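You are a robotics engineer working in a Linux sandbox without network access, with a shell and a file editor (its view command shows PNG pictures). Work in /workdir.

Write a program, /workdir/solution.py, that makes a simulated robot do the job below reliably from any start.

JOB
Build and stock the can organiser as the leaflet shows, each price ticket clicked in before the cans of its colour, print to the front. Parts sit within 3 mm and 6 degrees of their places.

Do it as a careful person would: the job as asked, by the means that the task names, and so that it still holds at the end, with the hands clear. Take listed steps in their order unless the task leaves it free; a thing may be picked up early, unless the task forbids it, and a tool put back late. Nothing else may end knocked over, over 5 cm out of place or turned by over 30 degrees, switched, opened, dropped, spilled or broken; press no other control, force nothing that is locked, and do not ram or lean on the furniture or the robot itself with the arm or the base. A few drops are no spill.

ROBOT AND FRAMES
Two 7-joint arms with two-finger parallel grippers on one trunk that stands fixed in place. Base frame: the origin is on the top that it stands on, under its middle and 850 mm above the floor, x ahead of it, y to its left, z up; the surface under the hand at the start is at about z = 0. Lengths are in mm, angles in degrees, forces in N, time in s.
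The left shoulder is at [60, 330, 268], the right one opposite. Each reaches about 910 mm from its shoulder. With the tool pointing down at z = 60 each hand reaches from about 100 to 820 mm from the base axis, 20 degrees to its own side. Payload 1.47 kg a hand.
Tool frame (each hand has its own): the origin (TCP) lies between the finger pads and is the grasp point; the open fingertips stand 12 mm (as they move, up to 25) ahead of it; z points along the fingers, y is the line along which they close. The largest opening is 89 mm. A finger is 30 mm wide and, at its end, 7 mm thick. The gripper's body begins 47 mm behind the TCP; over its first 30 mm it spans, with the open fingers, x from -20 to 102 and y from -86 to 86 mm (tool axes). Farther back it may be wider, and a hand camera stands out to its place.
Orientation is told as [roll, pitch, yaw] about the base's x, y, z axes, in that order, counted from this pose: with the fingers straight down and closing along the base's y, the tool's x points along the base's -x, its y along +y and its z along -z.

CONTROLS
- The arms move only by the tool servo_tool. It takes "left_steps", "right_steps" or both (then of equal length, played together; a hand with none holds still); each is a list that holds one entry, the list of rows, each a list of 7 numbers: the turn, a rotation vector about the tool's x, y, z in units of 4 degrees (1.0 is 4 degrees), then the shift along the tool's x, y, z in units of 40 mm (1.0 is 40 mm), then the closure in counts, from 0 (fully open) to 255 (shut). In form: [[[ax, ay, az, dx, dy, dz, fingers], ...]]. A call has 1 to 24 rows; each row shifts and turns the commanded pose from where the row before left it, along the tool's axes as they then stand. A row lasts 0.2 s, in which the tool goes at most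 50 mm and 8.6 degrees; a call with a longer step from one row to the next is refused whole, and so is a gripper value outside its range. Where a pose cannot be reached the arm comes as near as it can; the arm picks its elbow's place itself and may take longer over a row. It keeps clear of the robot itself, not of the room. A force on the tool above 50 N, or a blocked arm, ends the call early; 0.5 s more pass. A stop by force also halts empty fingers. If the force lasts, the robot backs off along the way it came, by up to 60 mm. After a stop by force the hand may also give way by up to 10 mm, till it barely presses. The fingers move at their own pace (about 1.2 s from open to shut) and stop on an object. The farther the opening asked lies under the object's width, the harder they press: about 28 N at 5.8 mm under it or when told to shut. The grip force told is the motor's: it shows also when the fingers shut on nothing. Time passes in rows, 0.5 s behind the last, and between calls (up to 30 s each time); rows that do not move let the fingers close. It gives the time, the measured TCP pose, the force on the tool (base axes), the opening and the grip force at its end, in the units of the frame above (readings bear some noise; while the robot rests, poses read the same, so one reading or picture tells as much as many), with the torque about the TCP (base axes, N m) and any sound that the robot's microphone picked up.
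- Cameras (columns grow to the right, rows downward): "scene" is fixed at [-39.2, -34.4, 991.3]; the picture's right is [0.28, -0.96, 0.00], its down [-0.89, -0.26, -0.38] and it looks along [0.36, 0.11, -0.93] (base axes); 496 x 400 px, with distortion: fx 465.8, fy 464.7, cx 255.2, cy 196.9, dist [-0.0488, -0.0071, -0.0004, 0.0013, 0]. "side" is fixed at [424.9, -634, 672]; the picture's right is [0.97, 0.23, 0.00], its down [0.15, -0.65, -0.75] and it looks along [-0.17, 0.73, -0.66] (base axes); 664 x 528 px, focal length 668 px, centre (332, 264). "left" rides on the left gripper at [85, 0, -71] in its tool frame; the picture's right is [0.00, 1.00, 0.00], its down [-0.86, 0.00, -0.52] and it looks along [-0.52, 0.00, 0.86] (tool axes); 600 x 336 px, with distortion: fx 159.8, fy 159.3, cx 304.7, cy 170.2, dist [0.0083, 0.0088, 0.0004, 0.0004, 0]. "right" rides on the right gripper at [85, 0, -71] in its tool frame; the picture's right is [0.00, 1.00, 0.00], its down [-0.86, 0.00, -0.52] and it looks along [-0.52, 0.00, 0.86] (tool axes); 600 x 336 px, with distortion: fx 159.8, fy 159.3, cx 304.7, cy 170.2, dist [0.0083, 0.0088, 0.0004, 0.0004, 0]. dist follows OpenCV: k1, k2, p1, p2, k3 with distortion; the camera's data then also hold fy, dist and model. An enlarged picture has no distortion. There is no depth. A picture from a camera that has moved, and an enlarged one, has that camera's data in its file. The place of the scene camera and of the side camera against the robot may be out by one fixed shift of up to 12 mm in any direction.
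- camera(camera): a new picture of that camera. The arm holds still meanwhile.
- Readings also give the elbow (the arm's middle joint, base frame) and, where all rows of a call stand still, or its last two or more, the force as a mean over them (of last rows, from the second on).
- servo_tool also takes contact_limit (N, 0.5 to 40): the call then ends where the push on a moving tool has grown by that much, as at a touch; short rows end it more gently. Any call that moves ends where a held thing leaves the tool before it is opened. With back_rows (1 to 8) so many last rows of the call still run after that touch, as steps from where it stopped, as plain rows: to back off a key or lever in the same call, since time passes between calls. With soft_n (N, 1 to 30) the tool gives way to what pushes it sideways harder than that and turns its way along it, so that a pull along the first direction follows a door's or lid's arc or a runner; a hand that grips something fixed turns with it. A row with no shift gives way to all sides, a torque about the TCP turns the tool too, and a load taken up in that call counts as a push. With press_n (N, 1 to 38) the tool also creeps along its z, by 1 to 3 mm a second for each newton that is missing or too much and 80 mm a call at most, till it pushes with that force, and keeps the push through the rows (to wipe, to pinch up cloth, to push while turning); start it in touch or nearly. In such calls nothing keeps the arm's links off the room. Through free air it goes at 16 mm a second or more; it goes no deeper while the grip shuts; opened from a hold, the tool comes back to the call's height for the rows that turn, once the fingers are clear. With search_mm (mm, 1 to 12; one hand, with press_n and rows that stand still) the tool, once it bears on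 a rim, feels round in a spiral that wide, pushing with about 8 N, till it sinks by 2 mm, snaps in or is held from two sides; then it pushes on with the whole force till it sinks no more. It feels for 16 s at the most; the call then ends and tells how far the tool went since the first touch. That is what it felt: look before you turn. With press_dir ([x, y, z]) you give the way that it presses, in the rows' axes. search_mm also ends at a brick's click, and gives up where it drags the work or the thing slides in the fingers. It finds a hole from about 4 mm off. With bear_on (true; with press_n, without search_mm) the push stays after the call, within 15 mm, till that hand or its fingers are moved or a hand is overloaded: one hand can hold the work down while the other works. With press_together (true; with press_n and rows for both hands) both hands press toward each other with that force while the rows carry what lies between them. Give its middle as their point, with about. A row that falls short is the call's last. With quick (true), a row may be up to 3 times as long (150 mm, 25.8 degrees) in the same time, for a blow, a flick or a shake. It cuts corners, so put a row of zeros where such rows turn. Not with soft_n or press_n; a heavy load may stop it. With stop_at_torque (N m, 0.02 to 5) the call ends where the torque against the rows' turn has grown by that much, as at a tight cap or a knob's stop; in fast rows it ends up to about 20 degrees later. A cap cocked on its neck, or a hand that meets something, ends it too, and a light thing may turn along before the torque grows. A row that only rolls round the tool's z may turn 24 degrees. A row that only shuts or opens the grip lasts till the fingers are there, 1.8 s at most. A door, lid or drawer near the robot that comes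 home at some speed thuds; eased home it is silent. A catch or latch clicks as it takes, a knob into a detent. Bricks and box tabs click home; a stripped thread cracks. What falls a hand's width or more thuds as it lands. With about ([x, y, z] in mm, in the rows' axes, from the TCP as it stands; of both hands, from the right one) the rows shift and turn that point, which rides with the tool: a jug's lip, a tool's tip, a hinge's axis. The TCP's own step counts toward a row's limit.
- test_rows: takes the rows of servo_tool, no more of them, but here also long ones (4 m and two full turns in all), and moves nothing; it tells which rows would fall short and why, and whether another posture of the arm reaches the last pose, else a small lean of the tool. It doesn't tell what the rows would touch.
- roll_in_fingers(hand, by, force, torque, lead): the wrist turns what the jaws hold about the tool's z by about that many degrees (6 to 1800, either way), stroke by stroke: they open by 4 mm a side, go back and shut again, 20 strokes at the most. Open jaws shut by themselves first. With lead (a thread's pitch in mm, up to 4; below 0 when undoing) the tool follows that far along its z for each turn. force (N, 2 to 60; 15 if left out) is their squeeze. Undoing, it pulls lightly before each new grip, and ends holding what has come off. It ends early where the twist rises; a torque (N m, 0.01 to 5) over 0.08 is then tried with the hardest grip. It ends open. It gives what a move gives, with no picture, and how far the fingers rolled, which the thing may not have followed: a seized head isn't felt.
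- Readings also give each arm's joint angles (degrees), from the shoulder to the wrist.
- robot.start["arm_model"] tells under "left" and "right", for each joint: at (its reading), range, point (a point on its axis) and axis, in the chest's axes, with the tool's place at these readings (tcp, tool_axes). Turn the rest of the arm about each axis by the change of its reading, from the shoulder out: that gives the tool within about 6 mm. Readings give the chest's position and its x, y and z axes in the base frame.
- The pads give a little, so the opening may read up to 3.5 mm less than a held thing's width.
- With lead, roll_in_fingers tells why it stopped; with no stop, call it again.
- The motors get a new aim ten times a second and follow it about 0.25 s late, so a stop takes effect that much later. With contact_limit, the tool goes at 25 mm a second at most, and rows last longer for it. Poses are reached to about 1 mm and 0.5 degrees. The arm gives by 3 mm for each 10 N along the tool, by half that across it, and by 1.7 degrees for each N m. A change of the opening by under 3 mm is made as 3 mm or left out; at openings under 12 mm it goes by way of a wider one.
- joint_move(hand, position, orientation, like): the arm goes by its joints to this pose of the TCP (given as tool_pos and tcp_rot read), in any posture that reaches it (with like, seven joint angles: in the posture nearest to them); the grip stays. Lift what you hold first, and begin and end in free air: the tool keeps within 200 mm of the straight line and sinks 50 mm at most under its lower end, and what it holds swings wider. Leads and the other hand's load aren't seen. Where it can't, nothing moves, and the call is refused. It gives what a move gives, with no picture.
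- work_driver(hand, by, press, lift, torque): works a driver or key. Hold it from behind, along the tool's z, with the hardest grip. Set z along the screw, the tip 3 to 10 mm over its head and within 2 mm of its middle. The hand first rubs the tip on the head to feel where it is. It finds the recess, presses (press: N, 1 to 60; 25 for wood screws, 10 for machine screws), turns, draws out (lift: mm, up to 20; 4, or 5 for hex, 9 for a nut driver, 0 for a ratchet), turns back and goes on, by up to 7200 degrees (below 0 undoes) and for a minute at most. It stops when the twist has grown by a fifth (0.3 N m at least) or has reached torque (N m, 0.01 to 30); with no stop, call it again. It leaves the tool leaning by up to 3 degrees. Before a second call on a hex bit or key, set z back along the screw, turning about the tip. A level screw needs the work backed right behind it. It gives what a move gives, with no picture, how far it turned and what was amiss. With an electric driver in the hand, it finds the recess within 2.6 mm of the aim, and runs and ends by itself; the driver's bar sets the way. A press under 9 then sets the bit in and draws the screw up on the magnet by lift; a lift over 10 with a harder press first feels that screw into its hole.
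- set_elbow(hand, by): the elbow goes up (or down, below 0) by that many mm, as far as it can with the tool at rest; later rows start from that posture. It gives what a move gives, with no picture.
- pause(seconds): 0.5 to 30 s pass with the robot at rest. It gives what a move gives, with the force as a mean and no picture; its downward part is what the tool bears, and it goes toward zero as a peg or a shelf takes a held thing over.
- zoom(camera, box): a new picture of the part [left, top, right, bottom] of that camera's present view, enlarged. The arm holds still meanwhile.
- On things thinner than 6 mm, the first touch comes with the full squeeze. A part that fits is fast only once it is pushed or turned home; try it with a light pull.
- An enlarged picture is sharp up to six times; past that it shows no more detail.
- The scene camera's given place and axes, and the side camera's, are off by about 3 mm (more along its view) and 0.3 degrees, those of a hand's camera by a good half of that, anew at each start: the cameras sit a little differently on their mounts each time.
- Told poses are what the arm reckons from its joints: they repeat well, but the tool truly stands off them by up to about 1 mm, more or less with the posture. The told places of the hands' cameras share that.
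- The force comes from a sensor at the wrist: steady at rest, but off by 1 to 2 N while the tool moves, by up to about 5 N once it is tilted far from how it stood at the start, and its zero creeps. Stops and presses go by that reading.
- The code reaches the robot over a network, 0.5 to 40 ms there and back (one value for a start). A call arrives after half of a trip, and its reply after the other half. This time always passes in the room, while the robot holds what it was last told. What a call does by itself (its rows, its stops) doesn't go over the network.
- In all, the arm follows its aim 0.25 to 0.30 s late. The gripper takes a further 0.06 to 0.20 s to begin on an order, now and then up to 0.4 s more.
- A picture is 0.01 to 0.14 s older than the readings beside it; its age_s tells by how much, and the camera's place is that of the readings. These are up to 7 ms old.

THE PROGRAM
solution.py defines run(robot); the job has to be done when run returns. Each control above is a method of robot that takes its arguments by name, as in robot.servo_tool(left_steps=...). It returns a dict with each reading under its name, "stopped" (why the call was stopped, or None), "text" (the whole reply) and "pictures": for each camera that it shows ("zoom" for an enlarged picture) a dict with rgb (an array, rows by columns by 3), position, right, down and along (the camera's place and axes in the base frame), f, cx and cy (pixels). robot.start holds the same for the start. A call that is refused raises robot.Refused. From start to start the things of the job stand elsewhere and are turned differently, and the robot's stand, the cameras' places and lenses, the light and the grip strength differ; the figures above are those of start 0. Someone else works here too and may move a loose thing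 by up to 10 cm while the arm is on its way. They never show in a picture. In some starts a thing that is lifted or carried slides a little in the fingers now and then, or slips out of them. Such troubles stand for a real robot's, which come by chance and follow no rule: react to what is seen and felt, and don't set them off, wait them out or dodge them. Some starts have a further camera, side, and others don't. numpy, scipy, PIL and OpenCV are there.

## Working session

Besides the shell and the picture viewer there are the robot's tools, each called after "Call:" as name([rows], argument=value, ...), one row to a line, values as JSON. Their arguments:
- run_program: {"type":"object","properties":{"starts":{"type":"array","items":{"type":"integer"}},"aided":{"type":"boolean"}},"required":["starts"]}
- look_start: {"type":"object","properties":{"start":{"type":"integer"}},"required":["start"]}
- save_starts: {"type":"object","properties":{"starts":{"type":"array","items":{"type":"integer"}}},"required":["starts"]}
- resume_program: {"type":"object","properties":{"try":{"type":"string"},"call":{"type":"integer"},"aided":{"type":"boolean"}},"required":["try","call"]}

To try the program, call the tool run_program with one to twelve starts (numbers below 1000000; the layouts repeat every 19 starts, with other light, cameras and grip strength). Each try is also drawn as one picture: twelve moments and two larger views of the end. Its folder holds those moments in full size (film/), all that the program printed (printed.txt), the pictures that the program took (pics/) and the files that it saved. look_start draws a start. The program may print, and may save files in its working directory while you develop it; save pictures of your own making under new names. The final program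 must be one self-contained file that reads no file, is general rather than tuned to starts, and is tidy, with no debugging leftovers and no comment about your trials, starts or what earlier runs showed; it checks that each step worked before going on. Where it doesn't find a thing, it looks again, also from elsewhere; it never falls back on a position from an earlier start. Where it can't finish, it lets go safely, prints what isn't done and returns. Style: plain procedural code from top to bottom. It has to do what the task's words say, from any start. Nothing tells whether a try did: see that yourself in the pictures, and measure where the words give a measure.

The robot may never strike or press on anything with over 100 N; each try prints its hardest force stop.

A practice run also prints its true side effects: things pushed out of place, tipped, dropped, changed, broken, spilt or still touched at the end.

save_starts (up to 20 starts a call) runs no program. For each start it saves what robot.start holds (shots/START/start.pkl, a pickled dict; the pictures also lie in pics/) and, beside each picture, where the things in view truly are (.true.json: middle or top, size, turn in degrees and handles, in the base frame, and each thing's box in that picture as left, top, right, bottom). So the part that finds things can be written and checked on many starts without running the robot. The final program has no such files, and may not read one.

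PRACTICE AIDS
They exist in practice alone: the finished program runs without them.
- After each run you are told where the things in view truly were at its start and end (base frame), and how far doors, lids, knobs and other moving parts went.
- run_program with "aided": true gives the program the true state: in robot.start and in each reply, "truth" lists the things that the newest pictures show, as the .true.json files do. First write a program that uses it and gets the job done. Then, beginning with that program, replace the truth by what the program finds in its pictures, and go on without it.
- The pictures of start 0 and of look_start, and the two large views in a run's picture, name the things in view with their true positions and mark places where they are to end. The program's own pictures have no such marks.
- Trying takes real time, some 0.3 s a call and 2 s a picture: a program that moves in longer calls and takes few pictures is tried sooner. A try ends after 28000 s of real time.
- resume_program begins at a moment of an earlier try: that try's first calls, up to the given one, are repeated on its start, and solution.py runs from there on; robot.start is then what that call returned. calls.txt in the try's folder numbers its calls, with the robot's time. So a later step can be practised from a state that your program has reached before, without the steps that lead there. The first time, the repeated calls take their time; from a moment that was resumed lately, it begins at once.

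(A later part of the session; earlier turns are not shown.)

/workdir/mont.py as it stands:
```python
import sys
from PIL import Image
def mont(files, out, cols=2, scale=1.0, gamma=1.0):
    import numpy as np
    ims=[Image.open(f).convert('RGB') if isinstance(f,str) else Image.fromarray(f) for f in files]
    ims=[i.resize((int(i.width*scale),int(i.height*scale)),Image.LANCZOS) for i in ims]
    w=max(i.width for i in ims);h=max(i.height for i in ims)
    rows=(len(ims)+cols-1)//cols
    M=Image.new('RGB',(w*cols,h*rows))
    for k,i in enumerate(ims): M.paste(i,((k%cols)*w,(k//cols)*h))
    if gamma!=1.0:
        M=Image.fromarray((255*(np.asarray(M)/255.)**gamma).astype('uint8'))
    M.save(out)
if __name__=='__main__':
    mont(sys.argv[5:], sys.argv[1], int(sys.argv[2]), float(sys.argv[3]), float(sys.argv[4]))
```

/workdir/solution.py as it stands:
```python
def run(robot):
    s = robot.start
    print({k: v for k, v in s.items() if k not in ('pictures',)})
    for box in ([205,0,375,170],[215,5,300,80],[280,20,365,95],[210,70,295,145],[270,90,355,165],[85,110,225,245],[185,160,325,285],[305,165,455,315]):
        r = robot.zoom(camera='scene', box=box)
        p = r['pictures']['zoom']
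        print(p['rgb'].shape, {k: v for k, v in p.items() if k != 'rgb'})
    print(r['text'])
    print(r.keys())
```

View /workdir/v/a.png

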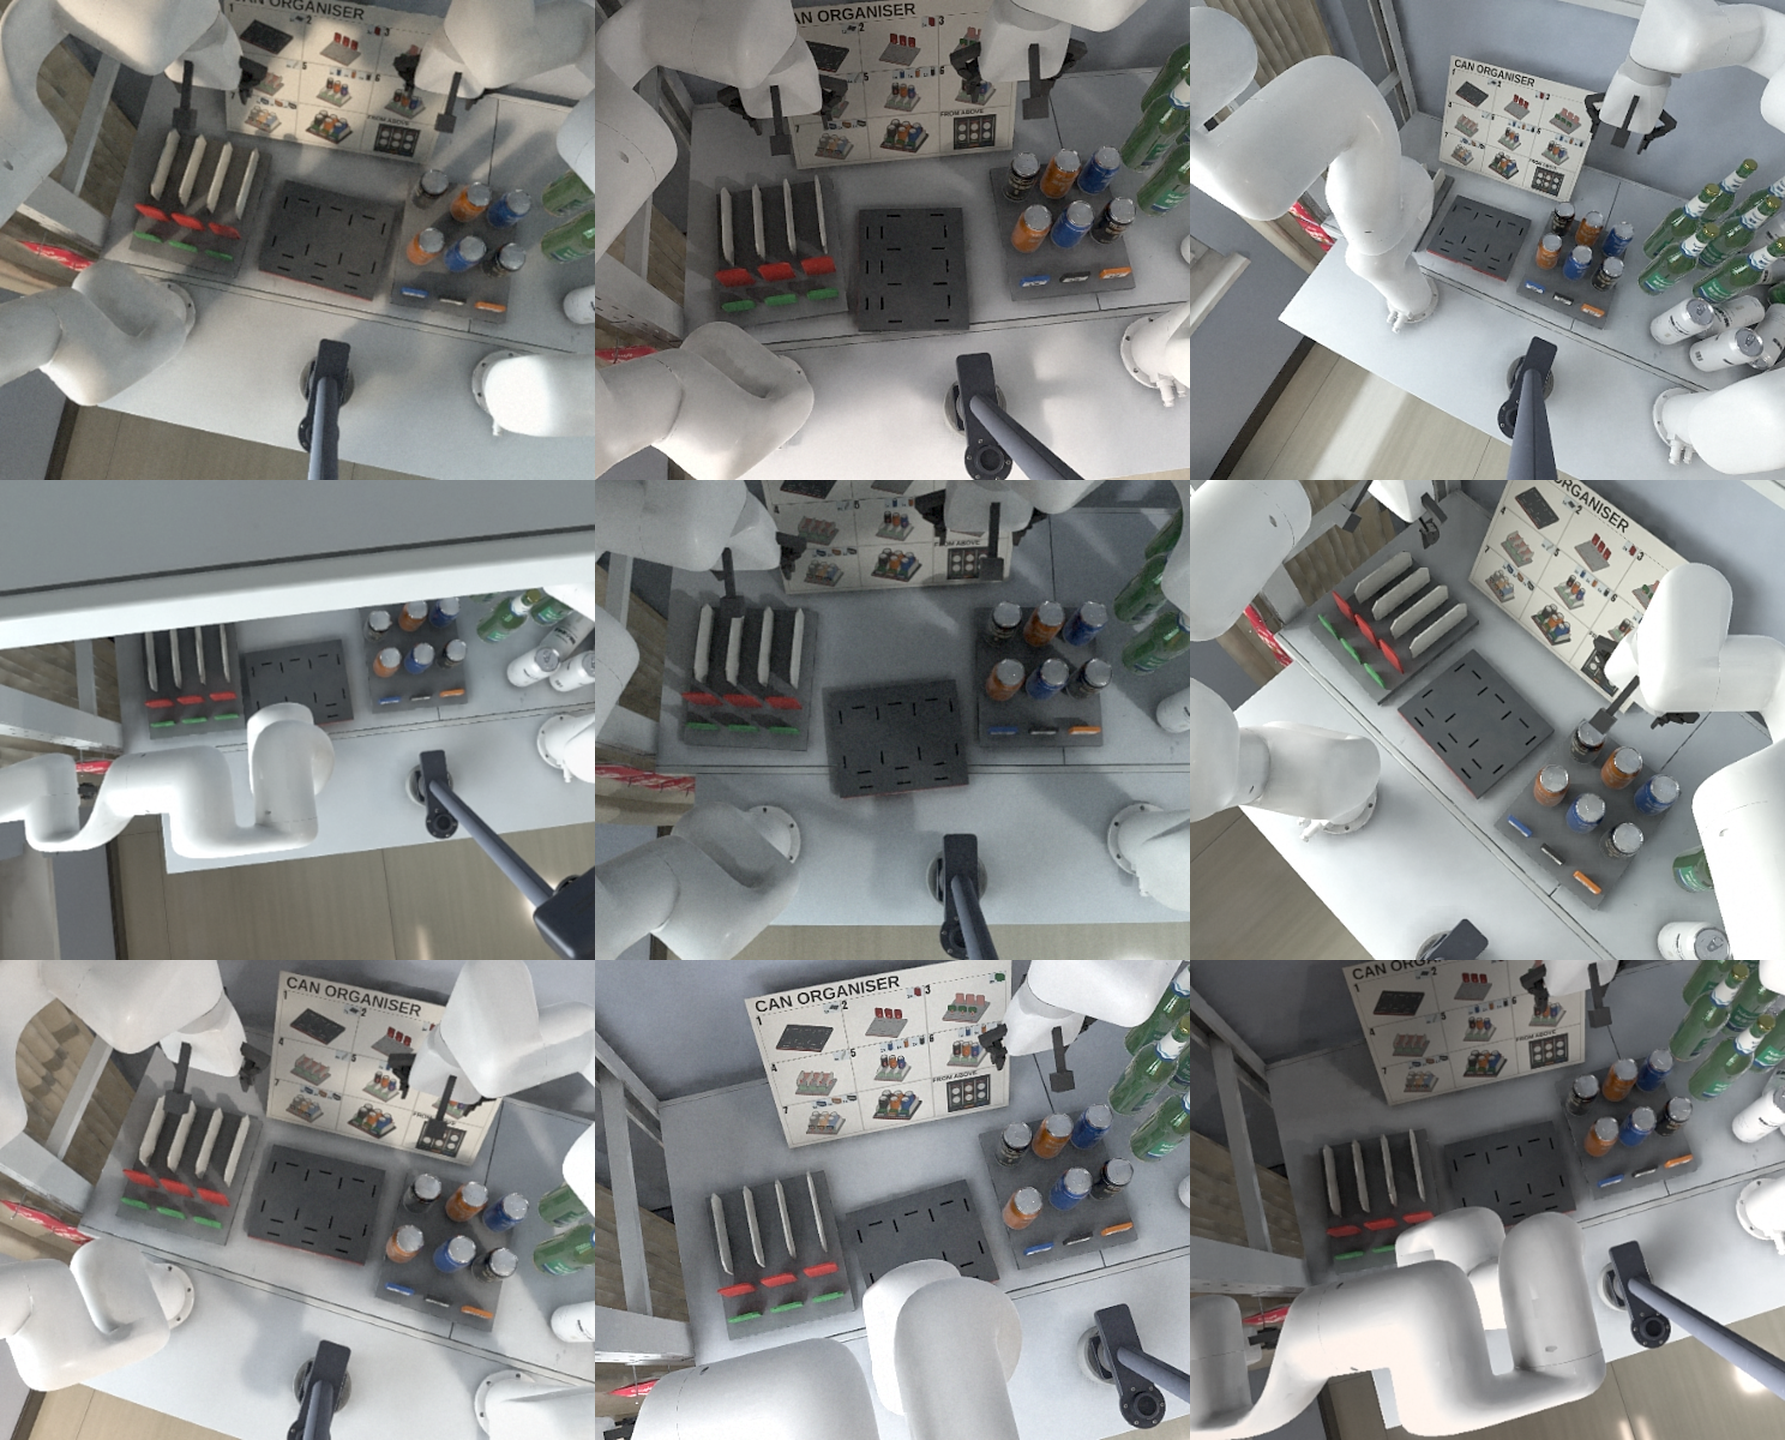

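View /workdir/v/b.png

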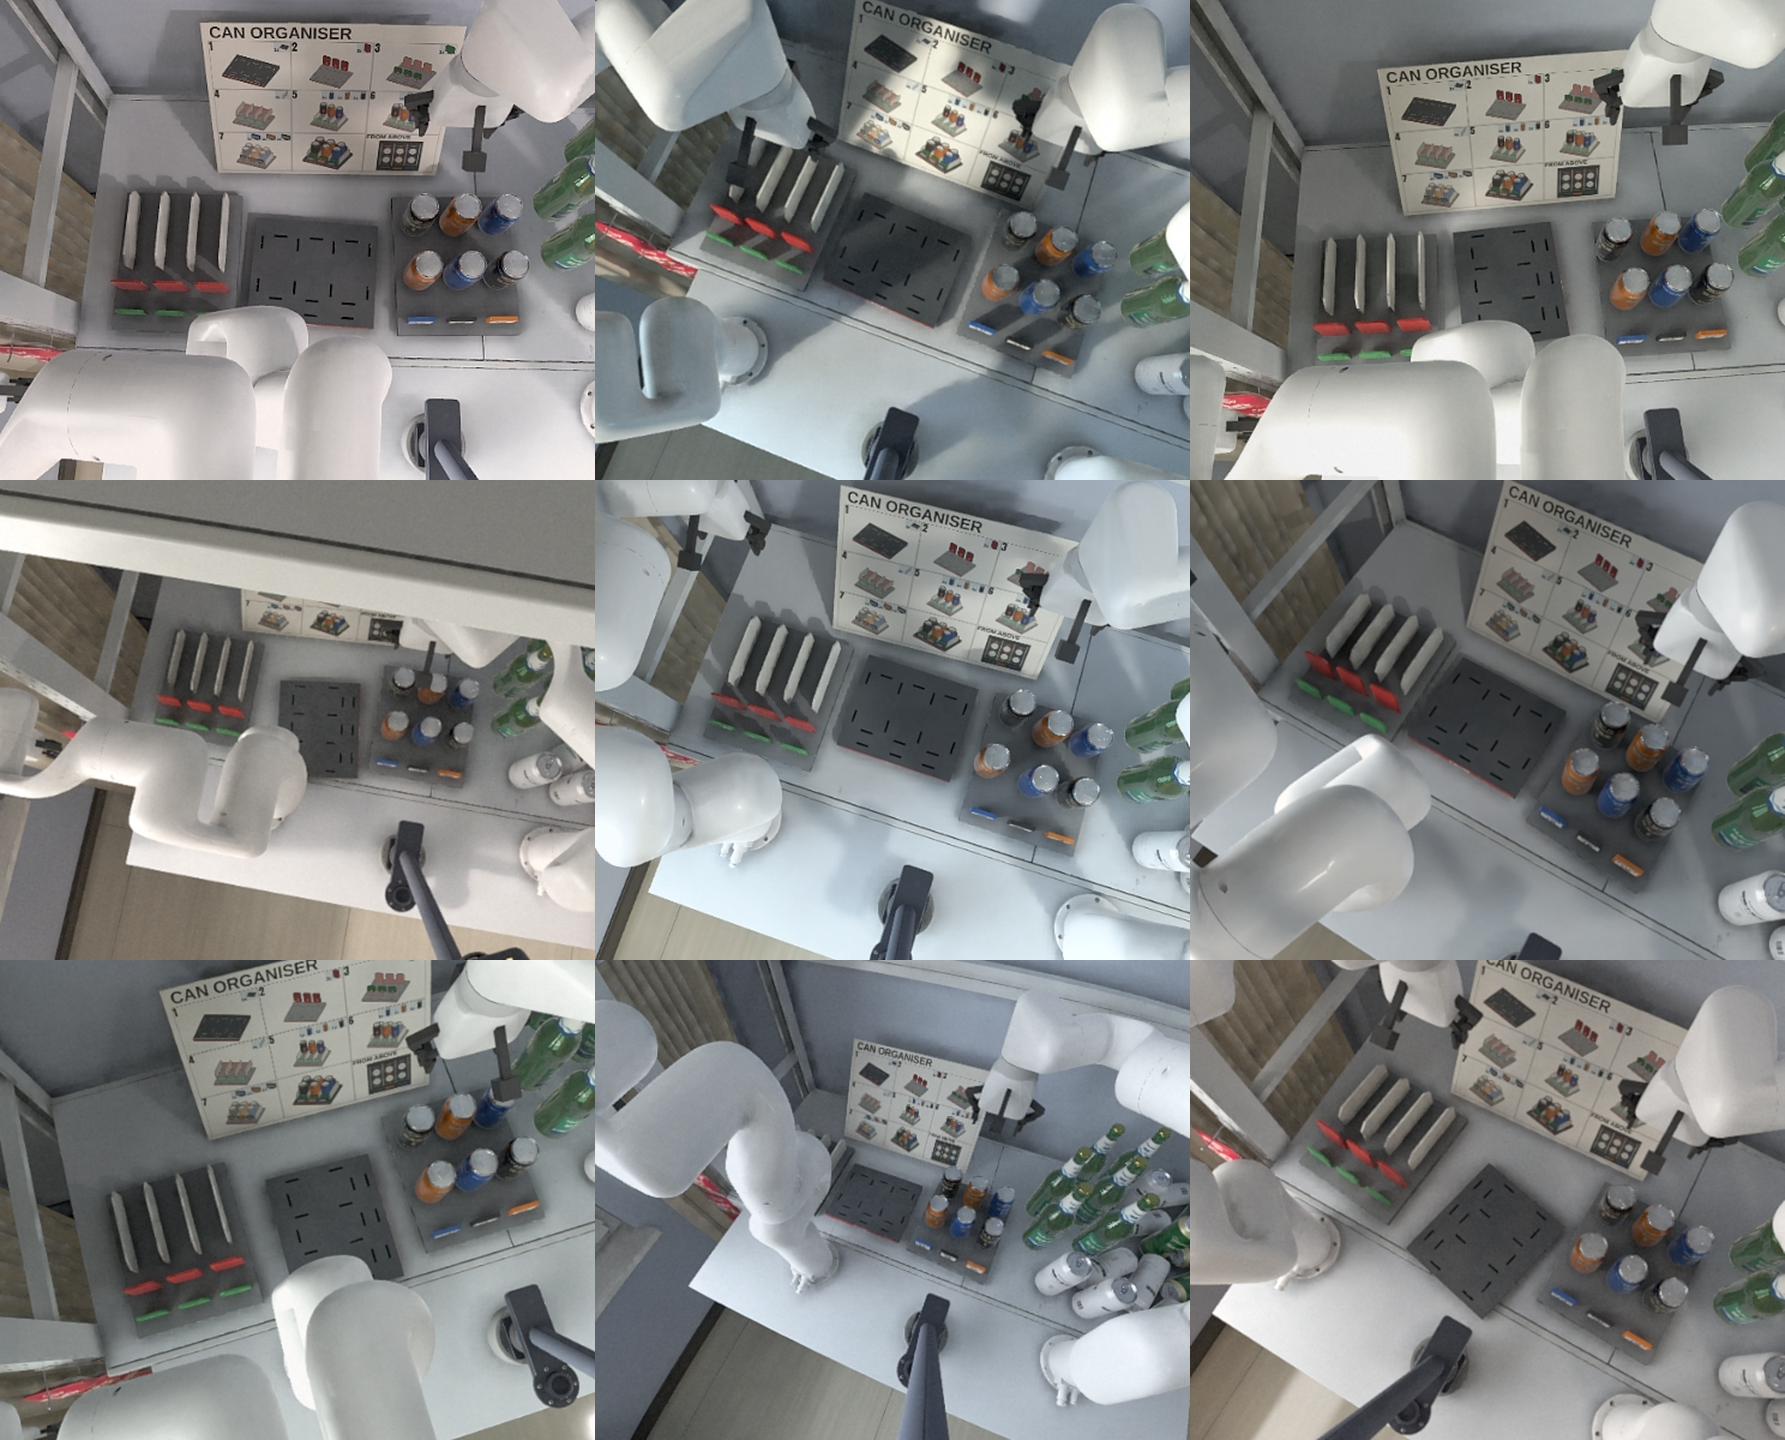

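```bash
cd /workdir; python3 mont.py v/a.png 3 0.95 0.75 shots/{2,3,4,6,9,12,13,15,18}/pics/000_side.png; python3 mont.py v/b.png 3 1 0.75 shots/{3,9,15,6,14,2}/pics/000_left.png shots/{3,9,15,6,14,2}/pics/000_right.png
python3 - <<'EOF'
import pickle, json, glob
for s in range(19):
    st=pickle.load(open(f'shots/{s}/start.pkl','rb'))
    print(s,st['left_tcp_rot'],st['left_joint angles'],st['left_elbow'],st['right_tcp_rot'],st['right_joint angles'], st['pictures']['side']['position'], st['pictures']['left']['f'], st['pictures']['right']['f'],st['pictures']['left']['rgb'].shape,st['pictures']['scene']['rgb'].shape)
print({k:v for k,v in st['pictures']['left'].items() if k!='rgb'})
EOF
```

```text
0 [0.0, 0.0, 0.0] [30.9, -29.0, -14.1, 131.1, -6.9, 77.2, -159.9] [-17.0, 391.1, 549.1] [0.0, 0.0, 0.0] [25.1, -3.5, 5.6, 115.0, 0.4, 68.5, -149.4] [ 424.9 -634.   672. ] 159.8 159.8 (336, 600, 3) (400, 496, 3)
1 [0.1, 0.0, -0.2] [31.4, -28.8, -13.9, 127.8, -6.9, 80.4, -159.9] [-15.9, 391.1, 549.0] [0.0, 0.0, 0.0] [12.0, 3.5, 18.3, 110.3, -1.2, 66.4, -149.2] [ 138.6 -699.9  589.2] 159.8 159.8 (336, 600, 3) (400, 496, 3)
2 [0.0, 0.0, -0.1] [41.1, -26.7, -21.0, 130.9, -9.6, 74.4, -155.2] [5.9, 402.1, 552.0] [0.0, 0.0, 0.0] [38.0, -11.8, 0.7, 111.1, 0.1, 80.7, -141.3] [ 301.4 -580.3  768.2] 159.8 159.8 (336, 600, 3) (400, 496, 3)
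3 [0.0, 0.0, 0.0] [-90.1, -14.9, 1.1, 124.1, 0.3, 70.7, 90.9] [61.0, 306.1, 565.0] [-0.1, -0.2, 0.0] [35.8, 9.9, 5.3, 92.8, -1.1, 77.2, -138.7] [  88.4 -203.2  915.4] 159.8 159.8 (336, 600, 3) (400, 496, 3)
4 [0.2, -0.2, 0.0] [-87.1, -14.3, -1.6, 127.0, -0.2, 67.1, 91.4] [57.1, 309.0, 565.0] [0.0, 0.0, 0.0] [28.7, 9.8, 12.2, 99.9, -2.1, 70.5, -138.5] [ -93.6 -292.7  775.1] 159.8 159.8 (336, 600, 3) (400, 496, 3)
5 [0.0, 0.1, 0.0] [40.3, -21.4, -30.9, 127.4, -11.4, 71.6, -165.1] [28.0, 392.1, 556.9] [0.0, -0.1, -0.1] [24.1, 7.2, 15.5, 91.1, -2.0, 81.9, -140.1] [ 357.7 -627.7  631.9] 159.8 159.8 (336, 600, 3) (400, 496, 3)
6 [0.0, 0.0, 0.0] [-32.4, -20.0, 9.3, 120.9, 3.2, 78.9, 155.7] [20.8, 295.0, 561.1] [0.0, 0.1, 0.0] [40.1, 16.0, 4.5, 94.3, -1.3, 69.7, -135.1] [-133.6  714.4  777.4] 159.8 159.8 (336, 600, 3) (400, 496, 3)
7 [0.0, -0.1, 0.0] [45.6, -36.2, -25.3, 127.3, -14.7, 86.2, -154.2] [-18.2, 442.0, 533.1] [0.0, 0.0, 0.0] [24.1, 3.9, 12.5, 105.4, -0.9, 70.8, -143.2] [ 212.6 -633.9  618.7] 159.8 159.8 (336, 600, 3) (400, 496, 3)
8 [0.0, 0.0, 0.0] [-87.1, -14.9, -1.5, 124.1, -0.4, 70.8, 91.6] [57.0, 305.9, 565.1] [0.0, -0.1, 0.0] [38.5, 14.8, 5.7, 93.6, -1.6, 71.6, -135.5] [ 521.4 -415.2  653.8] 159.8 159.8 (336, 600, 3) (400, 496, 3)
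9 [0.0, 0.0, 0.0] [-83.3, -36.4, -2.2, 145.2, -1.4, 71.2, 95.4] [43.2, 198.9, 535.0] [0.0, 0.0, 0.0] [30.8, 8.2, 9.2, 95.4, -1.4, 76.5, -139.7] [ 372.8 -313.6  904.5] 159.8 159.8 (336, 600, 3) (400, 496, 3)
10 [0.0, 0.0, 0.0] [-88.8, -36.8, 0.0, 140.2, 0.0, 76.6, 91.2] [57.0, 197.1, 534.0] [0.0, -0.1, 0.0] [28.5, 9.8, 12.7, 97.4, -2.3, 73.0, -138.3] [-115.9 -300.1  780.2] 159.8 159.8 (336, 600, 3) (400, 496, 3)
11 [0.0, -0.1, 0.1] [57.2, -43.0, -33.0, 129.3, -21.8, 88.7, -147.6] [-7.0, 486.1, 512.1] [0.0, 0.0, 0.0] [4.2, 9.7, 26.4, 99.2, -4.5, 72.1, -148.3] [ 512.2 -540.4  723.3] 159.8 159.8 (336, 600, 3) (400, 496, 3)
12 [0.0, 0.0, 0.0] [-83.7, -36.6, -4.1, 144.2, -2.6, 72.3, 93.8] [42.2, 198.9, 535.0] [-0.1, 0.0, 0.1] [33.6, 11.8, 8.9, 82.7, -1.9, 85.6, -137.6] [-225.1 -273.8  728.8] 159.8 159.8 (336, 600, 3) (400, 496, 3)
13 [0.0, 0.0, 0.0] [-89.8, -15.0, 0.8, 112.3, 0.2, 82.7, 91.0] [61.1, 305.0, 565.0] [0.0, 0.0, 0.0] [46.4, 6.4, 4.2, 92.5, -0.5, 81.1, -129.3] [-116.2 -258.7  821. ] 159.8 159.8 (336, 600, 3) (400, 496, 3)
14 [0.0, 0.0, 0.0] [-37.5, -7.3, 20.0, 120.5, 2.7, 66.3, 161.3] [80.1, 323.0, 564.9] [0.0, 0.0, -0.2] [7.6, 4.8, 21.9, 103.1, -1.9, 72.5, -149.9] [  91.7 -711.4  468.8] 159.8 159.8 (336, 600, 3) (400, 496, 3)
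15 [0.1, 0.0, 0.2] [-67.6, -36.7, -2.9, 134.1, -1.8, 82.5, 110.5] [7.1, 207.8, 533.8] [0.0, 0.0, -0.1] [29.5, 9.7, 11.7, 95.6, -2.0, 74.9, -138.4] [ 484.5 -483.4  594.5] 159.8 159.8 (336, 600, 3) (400, 496, 3)
16 [0.0, 0.0, 0.0] [-87.9, -14.0, -0.8, 128.0, -0.2, 66.1, 91.4] [58.8, 310.0, 565.0] [0.0, 0.0, -0.1] [44.2, 4.5, 4.9, 93.6, -0.3, 82.0, -130.8] [-202.1 -304.9  673.1] 159.8 159.8 (336, 600, 3) (400, 496, 3)
17 [0.1, 0.0, -0.1] [-87.8, -14.8, -0.8, 124.2, -0.2, 70.6, 91.4] [58.2, 306.1, 565.0] [-0.1, 0.1, -0.1] [28.6, 9.9, 12.4, 100.0, -2.3, 70.5, -138.3] [ 306.7 -784.5  788. ] 159.8 159.8 (336, 600, 3) (400, 496, 3)
18 [0.3, 0.1, 0.0] [36.8, -24.1, -15.8, 122.9, -6.7, 80.7, -156.5] [9.9, 385.1, 556.1] [0.0, 0.0, 0.0] [83.4, -16.4, -51.2, 120.0, -13.4, 71.0, -142.2] [ 367.5 -652.5  642.2] 159.8 159.8 (336, 600, 3) (400, 496, 3)
{'position': array([319.3, 225. , 398.3]), 'right': array([0.0017, 1.    , 0.004 ]), 'down': array([ 0.8579, -0.0035,  0.5138]), 'along': array([ 0.5138,  0.0026, -0.8579]), 'f': 159.8, 'cx': 304.7, 'cy': 170.2, 'fy': 159.3, 'dist': array([0.0083, 0.0088, 0.0004, 0.0004, 0.    ]), 'model': 'radial', 'age_s': 0.099}
```

View /workdir/v/a.png

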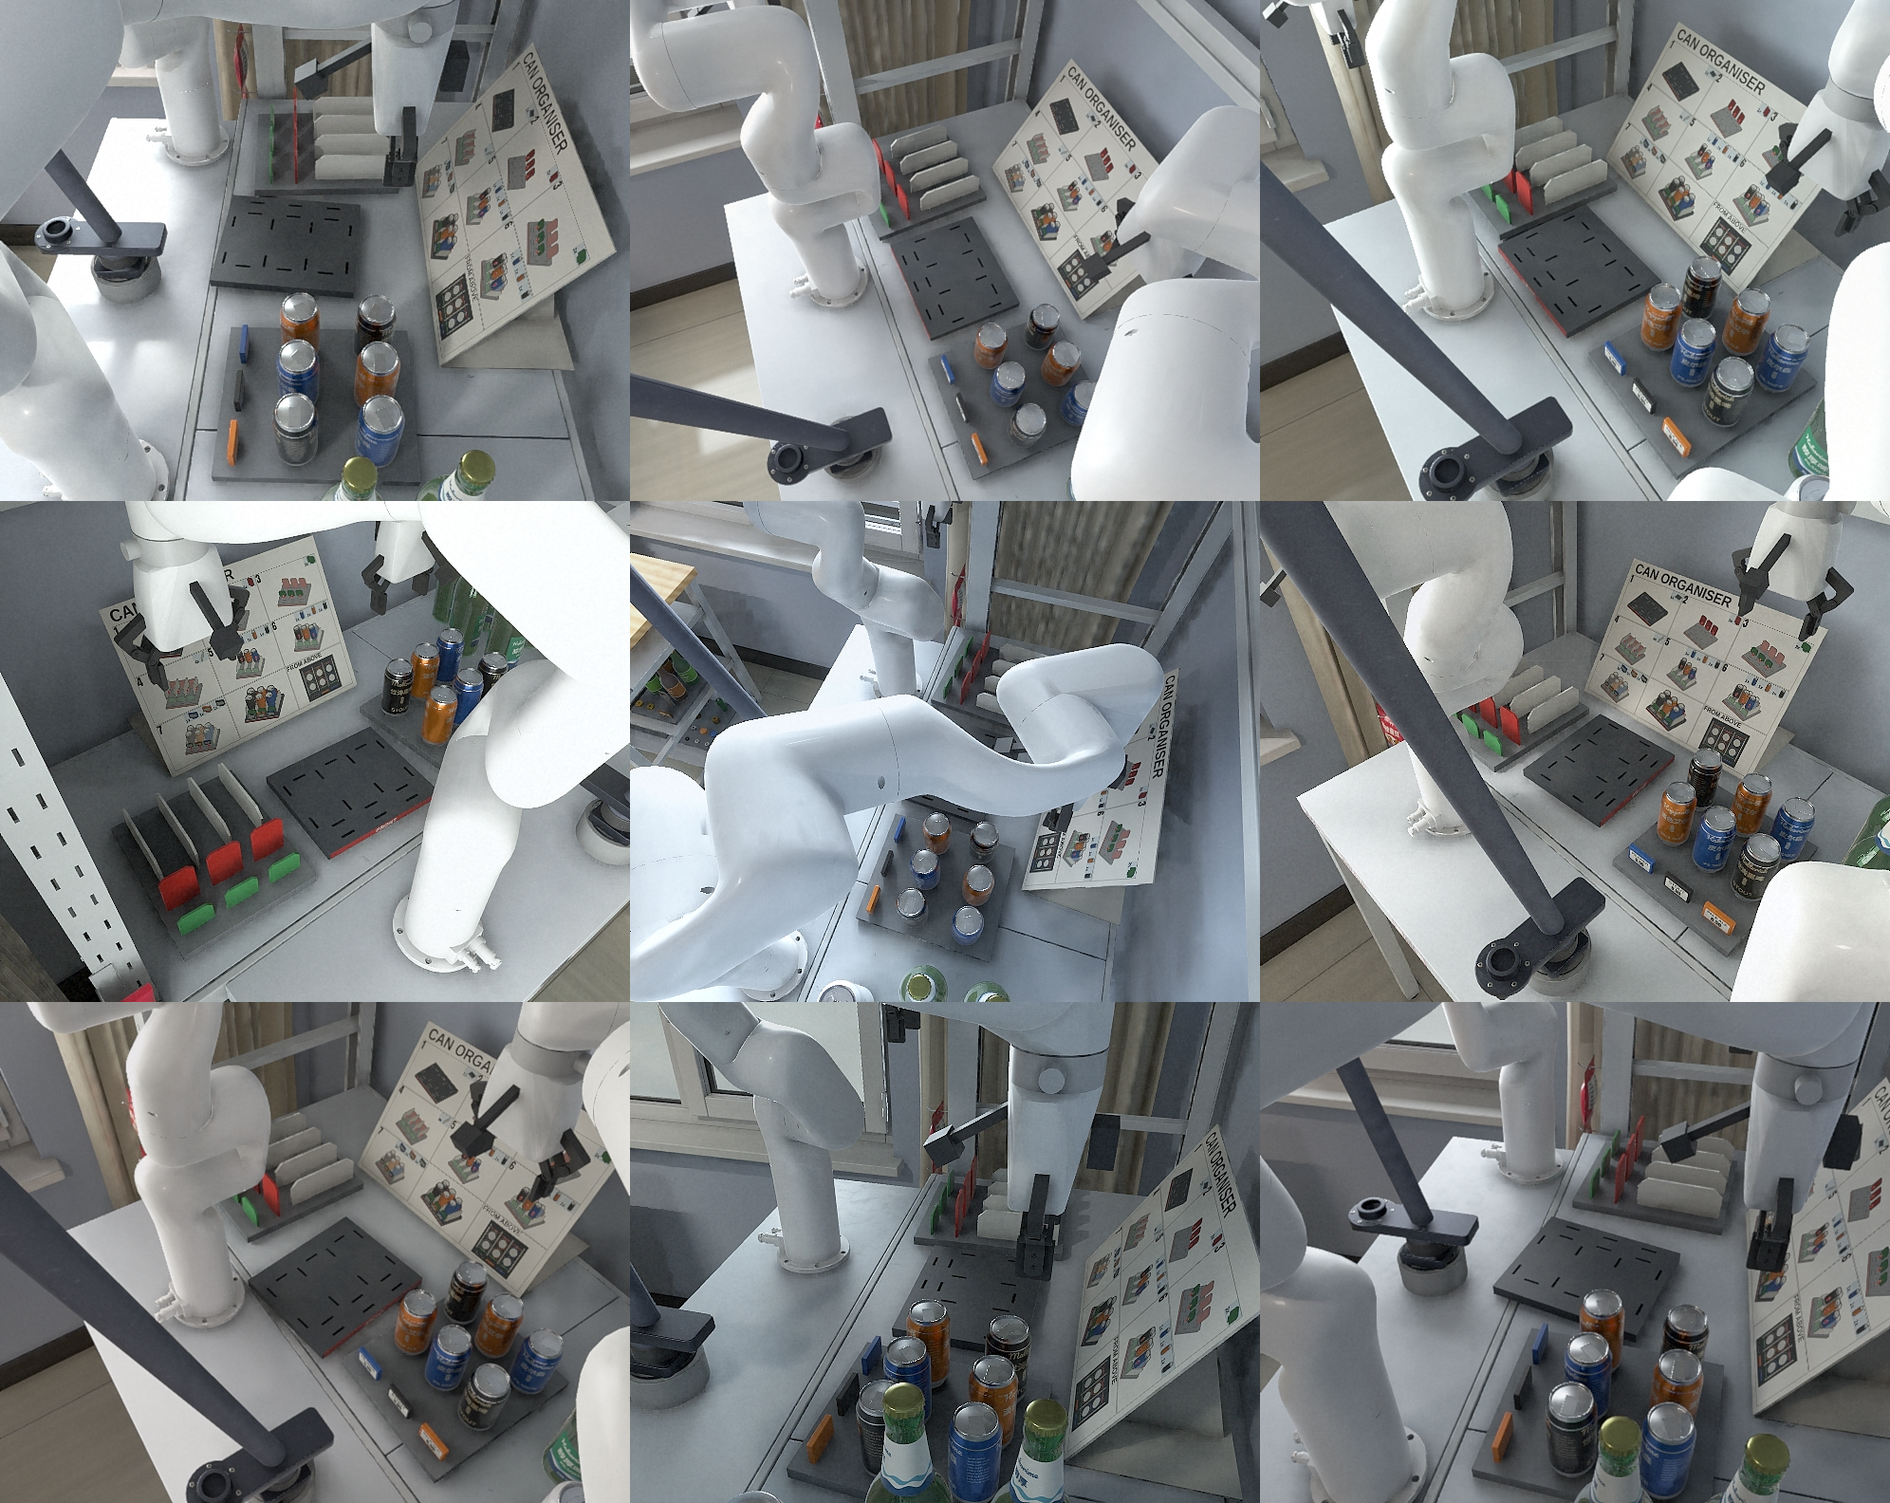

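View /workdir/v/b.png

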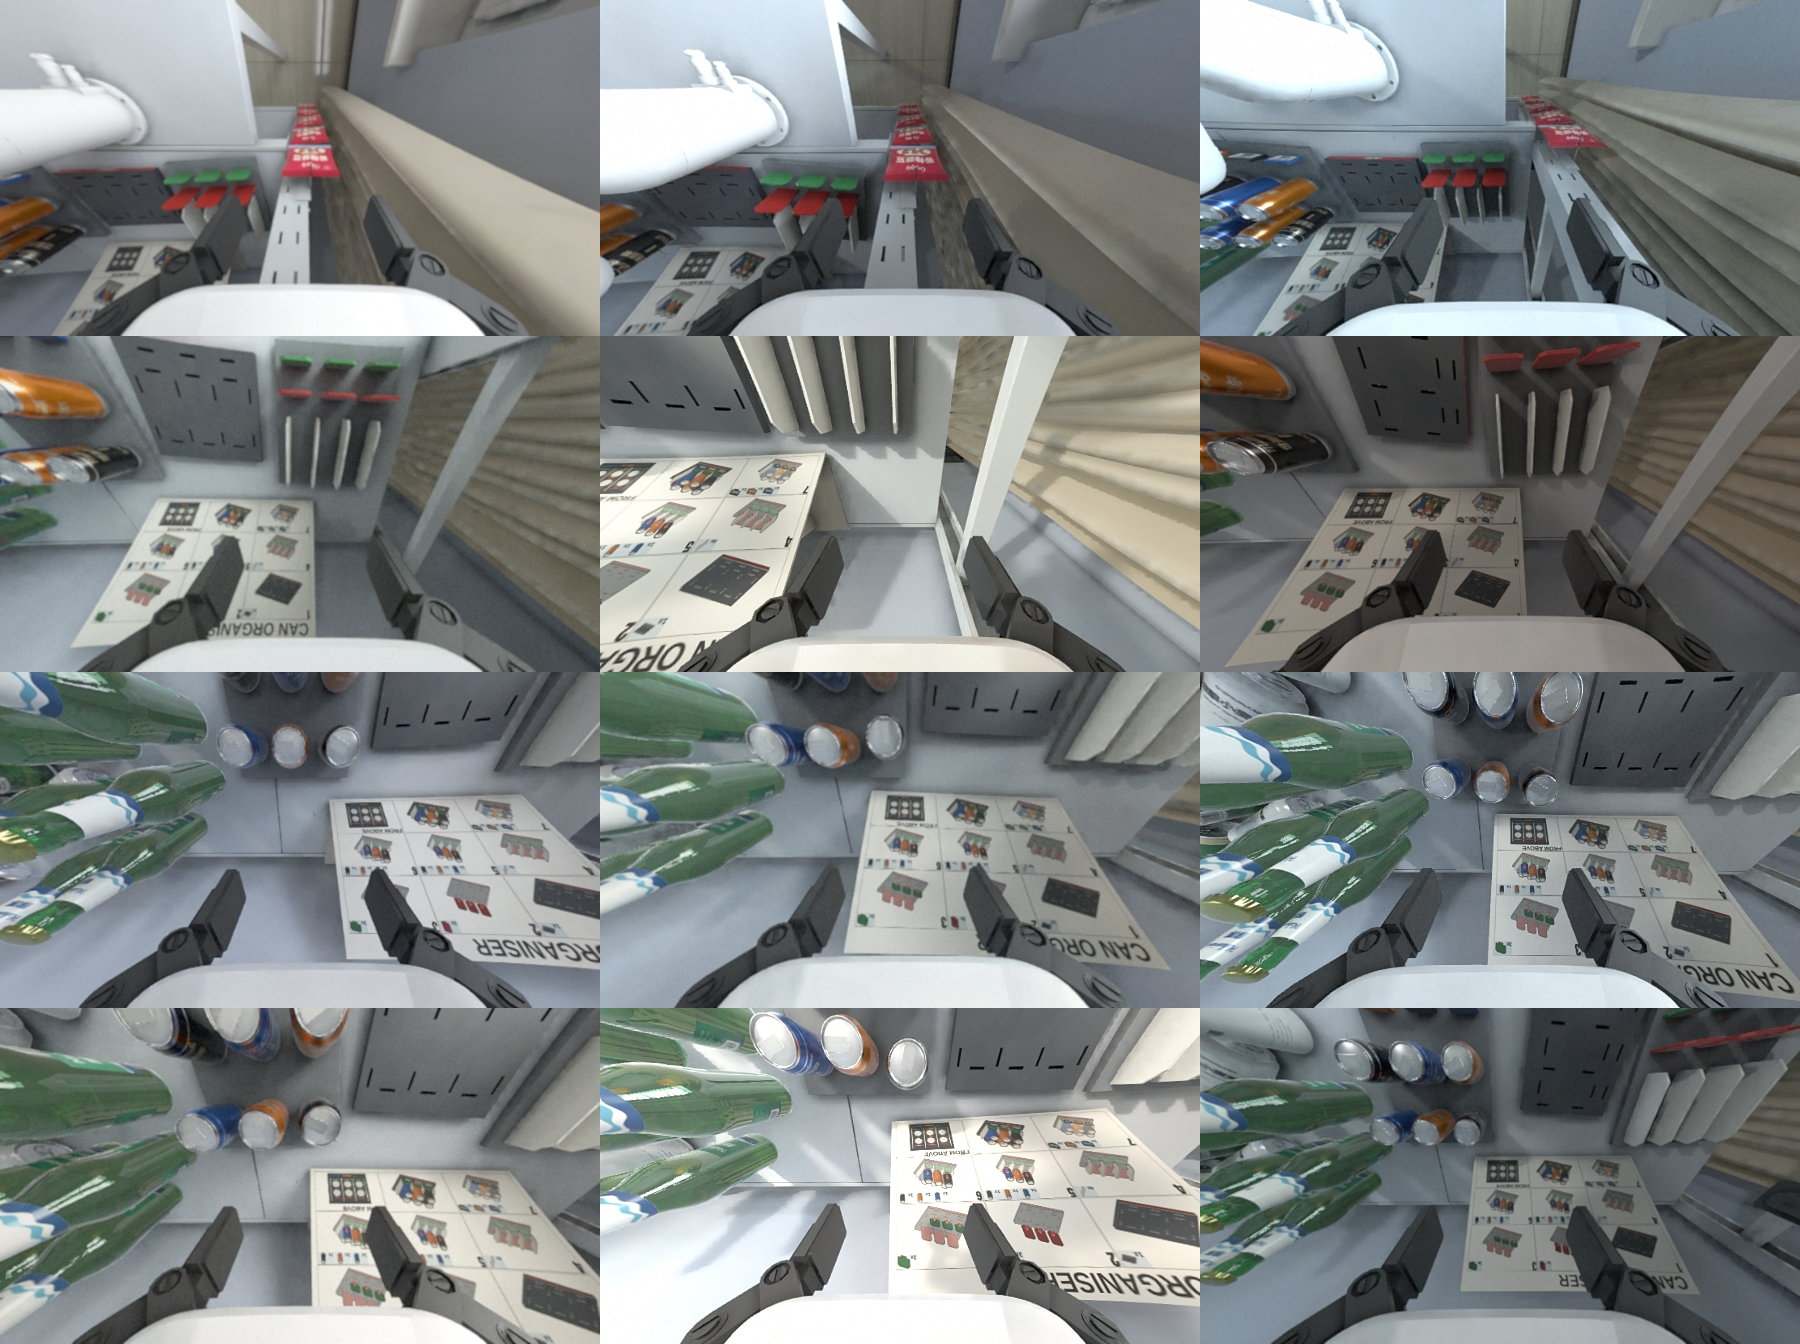

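```bash
mkdir -p /workdir/dev; cd /workdir; cat > dev/h0.py <<'EOF'
import numpy as np, time, os
from scipy.spatial.transform import Rotation as Rot
R0=np.diag([-1.,1,-1])
S={}
def rpy(r): return Rot.from_euler('xyz',r,degrees=True).as_matrix()@R0
def upd(r):
    for k,v in r.items():
        if k.startswith(('left_','right_')) or k=='t': S[k]=v
    return r
def pose(h): return np.array(S[h+'_tool_pos'],float), rpy(S[h+'_tcp_rot'])
def rows_to(p,R,p1,R1,g,step=45,turn=8):
    rv=Rot.from_matrix(R.T@R1).as_rotvec()
    n=int(max(1,np.ceil(np.linalg.norm(p1-p)/step),np.ceil(np.degrees(np.linalg.norm(rv))/turn)))
    out=[]
    for i in range(n):
        Ri=R@Rot.from_rotvec(rv*i/n).as_matrix()
        out.append([*map(float,np.degrees(rv)/n/4),*map(float,Ri.T@(p1-p)/n/40),g])
    return out
def go(robot,h,p1,r1,g=0,step=45,turn=8,**kw):
    p,R=pose(h); R1=rpy(r1) if np.shape(r1)==(3,) else r1
    rows=rows_to(p,R,np.array(p1,float),R1,g,step,turn)
    for i in range(0,len(rows),24):
        t=time.time()
        r=upd(robot.servo_tool(**{h+'_steps':[rows[i:i+24]]},**kw))
        print(h,p1,r1 if np.shape(r1)==(3,) else '','->',r[h+'_tool_pos'],r[h+'_tcp_rot'],r[h+'_joint angles'],'F',r[h+'_contact_force'],'gap',r[h+'_finger_gap'],r[h+'_finger_force'],r['stopped'],'t',r['t'],'real %.1f'%(time.time()-t),list(r['pictures']))
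        if r['stopped']: break
    return r
def proj(pic,P):
    d=np.atleast_2d(P)-pic['position']
    z=d@pic['along']
    return np.c_[d@pic['right']/z*pic['f']+pic['cx'], d@pic['down']/z*pic.get('fy',pic['f'])+pic['cy']]
def zoom_at(robot,cam,pic,P,half):
    u,v=proj(pic,P)[0]
    H,W=pic['rgb'].shape[:2]
    hw=half; hh=half*H/W
    u=np.clip(u,hw,W-hw); v=np.clip(v,hh,H-hh)
    t=time.time()
    r=robot.zoom(camera=cam,box=[int(u-hw),int(v-hh),int(u+hw),int(v+hh)])
    print('zoom',cam,r['text'],r['pictures']['zoom']['rgb'].shape,'real %.1f'%(time.time()-t))
    return r['pictures']['zoom']
EOF
cat dev/h0.py > solution.py; cat >> solution.py <<'EOF'
def run(robot):
    upd(robot.start)
    print(os.getcwd(), os.listdir('.'))
    r=go(robot,'right',[330,40,240],[0,0,0]); print(r['text'])
    r=go(robot,'right',[345,57,170],[0,25,0])
    pic=robot.camera(camera='right')['pictures']['right']
    zoom_at(robot,'right',pic,[287,57,18],150)
    for P in ([230,10,18],[230,100,18],[335,10,18],[335,100,18]):
        zoom_at(robot,'right',pic,P,60)
    r=go(robot,'right',[345,57,240],[0,0,0])
    r=go(robot,'right',[250,-150,200],[0,0,0])
    pic=robot.camera(camera='right')['pictures']['right']
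    zoom_at(robot,'right',pic,[205,-135,30],50)
    r=go(robot,'left',[380,200,200],[0,0,80])
    r=go(robot,'left',[350,150,130],[0,0,90])
    pic=robot.camera(camera='left')['pictures']['left']
    zoom_at(robot,'left',pic,[355,223,40],90)
    for cam in ('side','scene'):
        pic=robot.camera(camera=cam)['pictures'][cam]
        zoom_at(robot,cam,pic,[350,130,200],90)
        zoom_at(robot,cam,pic,[220,-150,260],90)
    p,R=pose('left')
    for tgt,ori in (([205,307,70],[0,0,90]),([205,235,70],[0,0,90]),([205,307,70],[0,0,-90])):
        rows=rows_to(p,R,np.array([tgt[0],tgt[1],200.]),rpy(ori),0,200,60)+rows_to(np.array([tgt[0],tgt[1],200.]),rpy(ori),np.array(tgt,float),rpy(ori),0)
        t=time.time()
        r=robot.test_rows(left_steps=[rows]); print(tgt,ori,len(rows),r,time.time()-t)
EOF
```

```text
(no output)
```

Call:
run_program(starts=[0])

```text
start 0: the program ran to its end; ended at 11 s after 25 calls; force stops 0; side effects: none; picture: runs/003_start0/film.png
truly, at the start (base frame, mm): organiser base middle [287.0, 57.0, 9.0], turned -89.0 degrees; lane divider middle [355.0, 391.0, 39.0], turned 0.0 degrees; lane divider middle [355.0, 335.0, 39.0], turned 0.0 degrees; lane divider middle [355.0, 279.0, 39.0], turned 0.0 degrees; lane divider middle [355.0, 223.0, 39.0], turned 0.0 degrees; low stop middle [205.0, 379.0, 31.0], turned -90.0 degrees; low stop middle [205.0, 307.0, 31.0], turned -90.0 degrees; low stop middle [205.0, 235.0, 31.0], turned -90.0 degrees; tall stop middle [250.0, 379.0, 49.0], turned -90.0 degrees; tall stop middle [250.0, 307.0, 49.0], turned -90.0 degrees; tall stop middle [250.0, 235.0, 49.0], turned -90.0 degrees; stout can middle [285.0, -274.0, 72.0], turned 4.0 degrees; stout can middle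 [375.0, -124.0, 72.0], turned -21.0 degrees; pale ale can middle [276.0, -130.0, 72.0], turned 29.0 degrees; pale ale can middle [380.0, -196.0, 72.0], turned 4.0 degrees; pilsner can middle [280.0, -202.0, 72.0], turned 54.0 degrees
truly, at the end (base frame, mm): organiser base middle [287.0, 57.0, 9.0], turned -89.0 degrees; lane divider middle [355.0, 391.0, 39.0], turned 0.0 degrees; lane divider middle [355.0, 335.0, 39.0], turned 0.0 degrees; lane divider middle [355.0, 279.0, 39.0], turned 0.0 degrees; lane divider middle [355.0, 223.0, 39.0], turned 0.0 degrees; low stop middle [205.0, 379.0, 31.0], turned -90.0 degrees; low stop middle [205.0, 307.0, 31.0], turned -90.0 degrees; low stop middle [205.0, 235.0, 31.0], turned -90.0 degrees; tall stop middle [250.0, 379.0, 49.0], turned -90.0 degrees; tall stop middle [250.0, 307.0, 49.0], turned -90.0 degrees; tall stop middle [250.0, 235.0, 49.0], turned -90.0 degrees; stout can middle [285.0, -274.0, 72.0], turned 4.0 degrees; stout can middle [375.0, -124.0, 72.0], turned -21.0 degrees; pale ale can middle [276.0, -130.0, 72.0], turned 29.0 degrees; pale ale can middle [380.0, -196.0, 72.0], turned 4.0 degrees; pilsner can middle [280.0, -202.0, 72.0], turned 54.0 degrees
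, 57, 240] [0, 0, 0] -> [344.4, 56.2, 239.5] [0.0, 0.0, -0.1] [35.9, 1.6, 17.9, 113.3, -0.5, 65.2, -125.8] F [-0.2, -0.2, -0.3] gap 88.7 0.2 None t 4.5 real 2.3 []
right [250, -150, 200] [0, 0, 0] -> [251.2, -150.0, 201.0] [0.0, 0.1, -0.1] [35.0, -42.3, 7.4, 156.6, 5.5, 65.5, -141.7] F [-0.2, 0.2, -0.3] gap 88.7 0.0 None t 7.0 real 4.8 []
zoom right 5.93 times; it has an f, cx and cy of its own (332, 600, 3) real 0.5
left [380, 200, 200] [0, 0, 80] -> [379.9, 200.1, 200.4] [0.0, 0.1, 80.0] [19.3, -22.5, 2.6, 143.8, 1.3, 58.7, -79.1] F [0.0, 0.8, 0.0] gap 88.7 0.1 None t 9.9 real 3.9 []
left [350, 150, 130] [0, 0, 90] -> [349.8, 150.3, 129.6] [0.1, -0.4, 89.8] [21.6, -16.3, 10.5, 151.0, 3.7, 45.4, -61.1] F [-0.4, 0.5, 0.2] gap 88.7 0.1 None t 11.0 real 2.2 []
zoom left 3.29 times; it has an f, cx and cy of its own (332, 600, 3) real 0.5
zoom side 3.69 times; it has an f, cx and cy of its own (528, 664, 3) real 0.6
zoom side 3.69 times; it has an f, cx and cy of its own (528, 664, 3) real 0.6
zoom scene 2.70 times; it has an f, cx and cy of its own (394, 496, 3) real 0.5
zoom scene 2.68 times; it has an f, cx and cy of its own (394, 496, 3) real 0.5
[205, 307, 70] [0, 0, 90] 5 {'stopped': None, 'text': "left hand would fall short: row 2, 3, 4, 5 (row 2: the arm would meet the robot's body; short by 8.0 mm and 0.0 degrees; no clear posture reaches the last pose from here; it does with the tool turned by [0.0, 15.0, 0.0] degrees about the base axes)", 'left hand would fall short': "row 2, 3, 4, 5 (row 2: the arm would meet the robot's body; short by 8.0 mm and 0.0 degrees; no clear posture reaches the last pose from here; it does with the tool turned by [0.0, 15.0, 0.0] degrees about the base axes)", 'pictures': {}} 0.497882604598999
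[205, 235, 70] [0, 0, 90] 4 {'stopped': None, 'text': 'every row is in reach', 'every row is in reach': '', 'pictures': {}} 0.4664723873138428
[205, 307, 70] [0, 0, -90] 6 {'stopped': None, 'text': "left hand would fall short: row 3, 4, 5, 6 (row 3: the arm would meet the robot's body; short by 11.0 mm and 9.0 degrees; no clear posture reaches the last pose from here; it does with the tool turned by [0.0, 15.0, 0.0] degrees about the base axes)", 'left hand would fall short': "row 3, 4, 5, 6 (row 3: the arm would meet the robot's body; short by 11.0 mm and 9.0 degrees; no clear posture reaches the last pose from here; it does with the tool turned by [0.0, 15.0, 0.0] degrees about the base axes)", 'pictures': {}} 1.002486228942871
```

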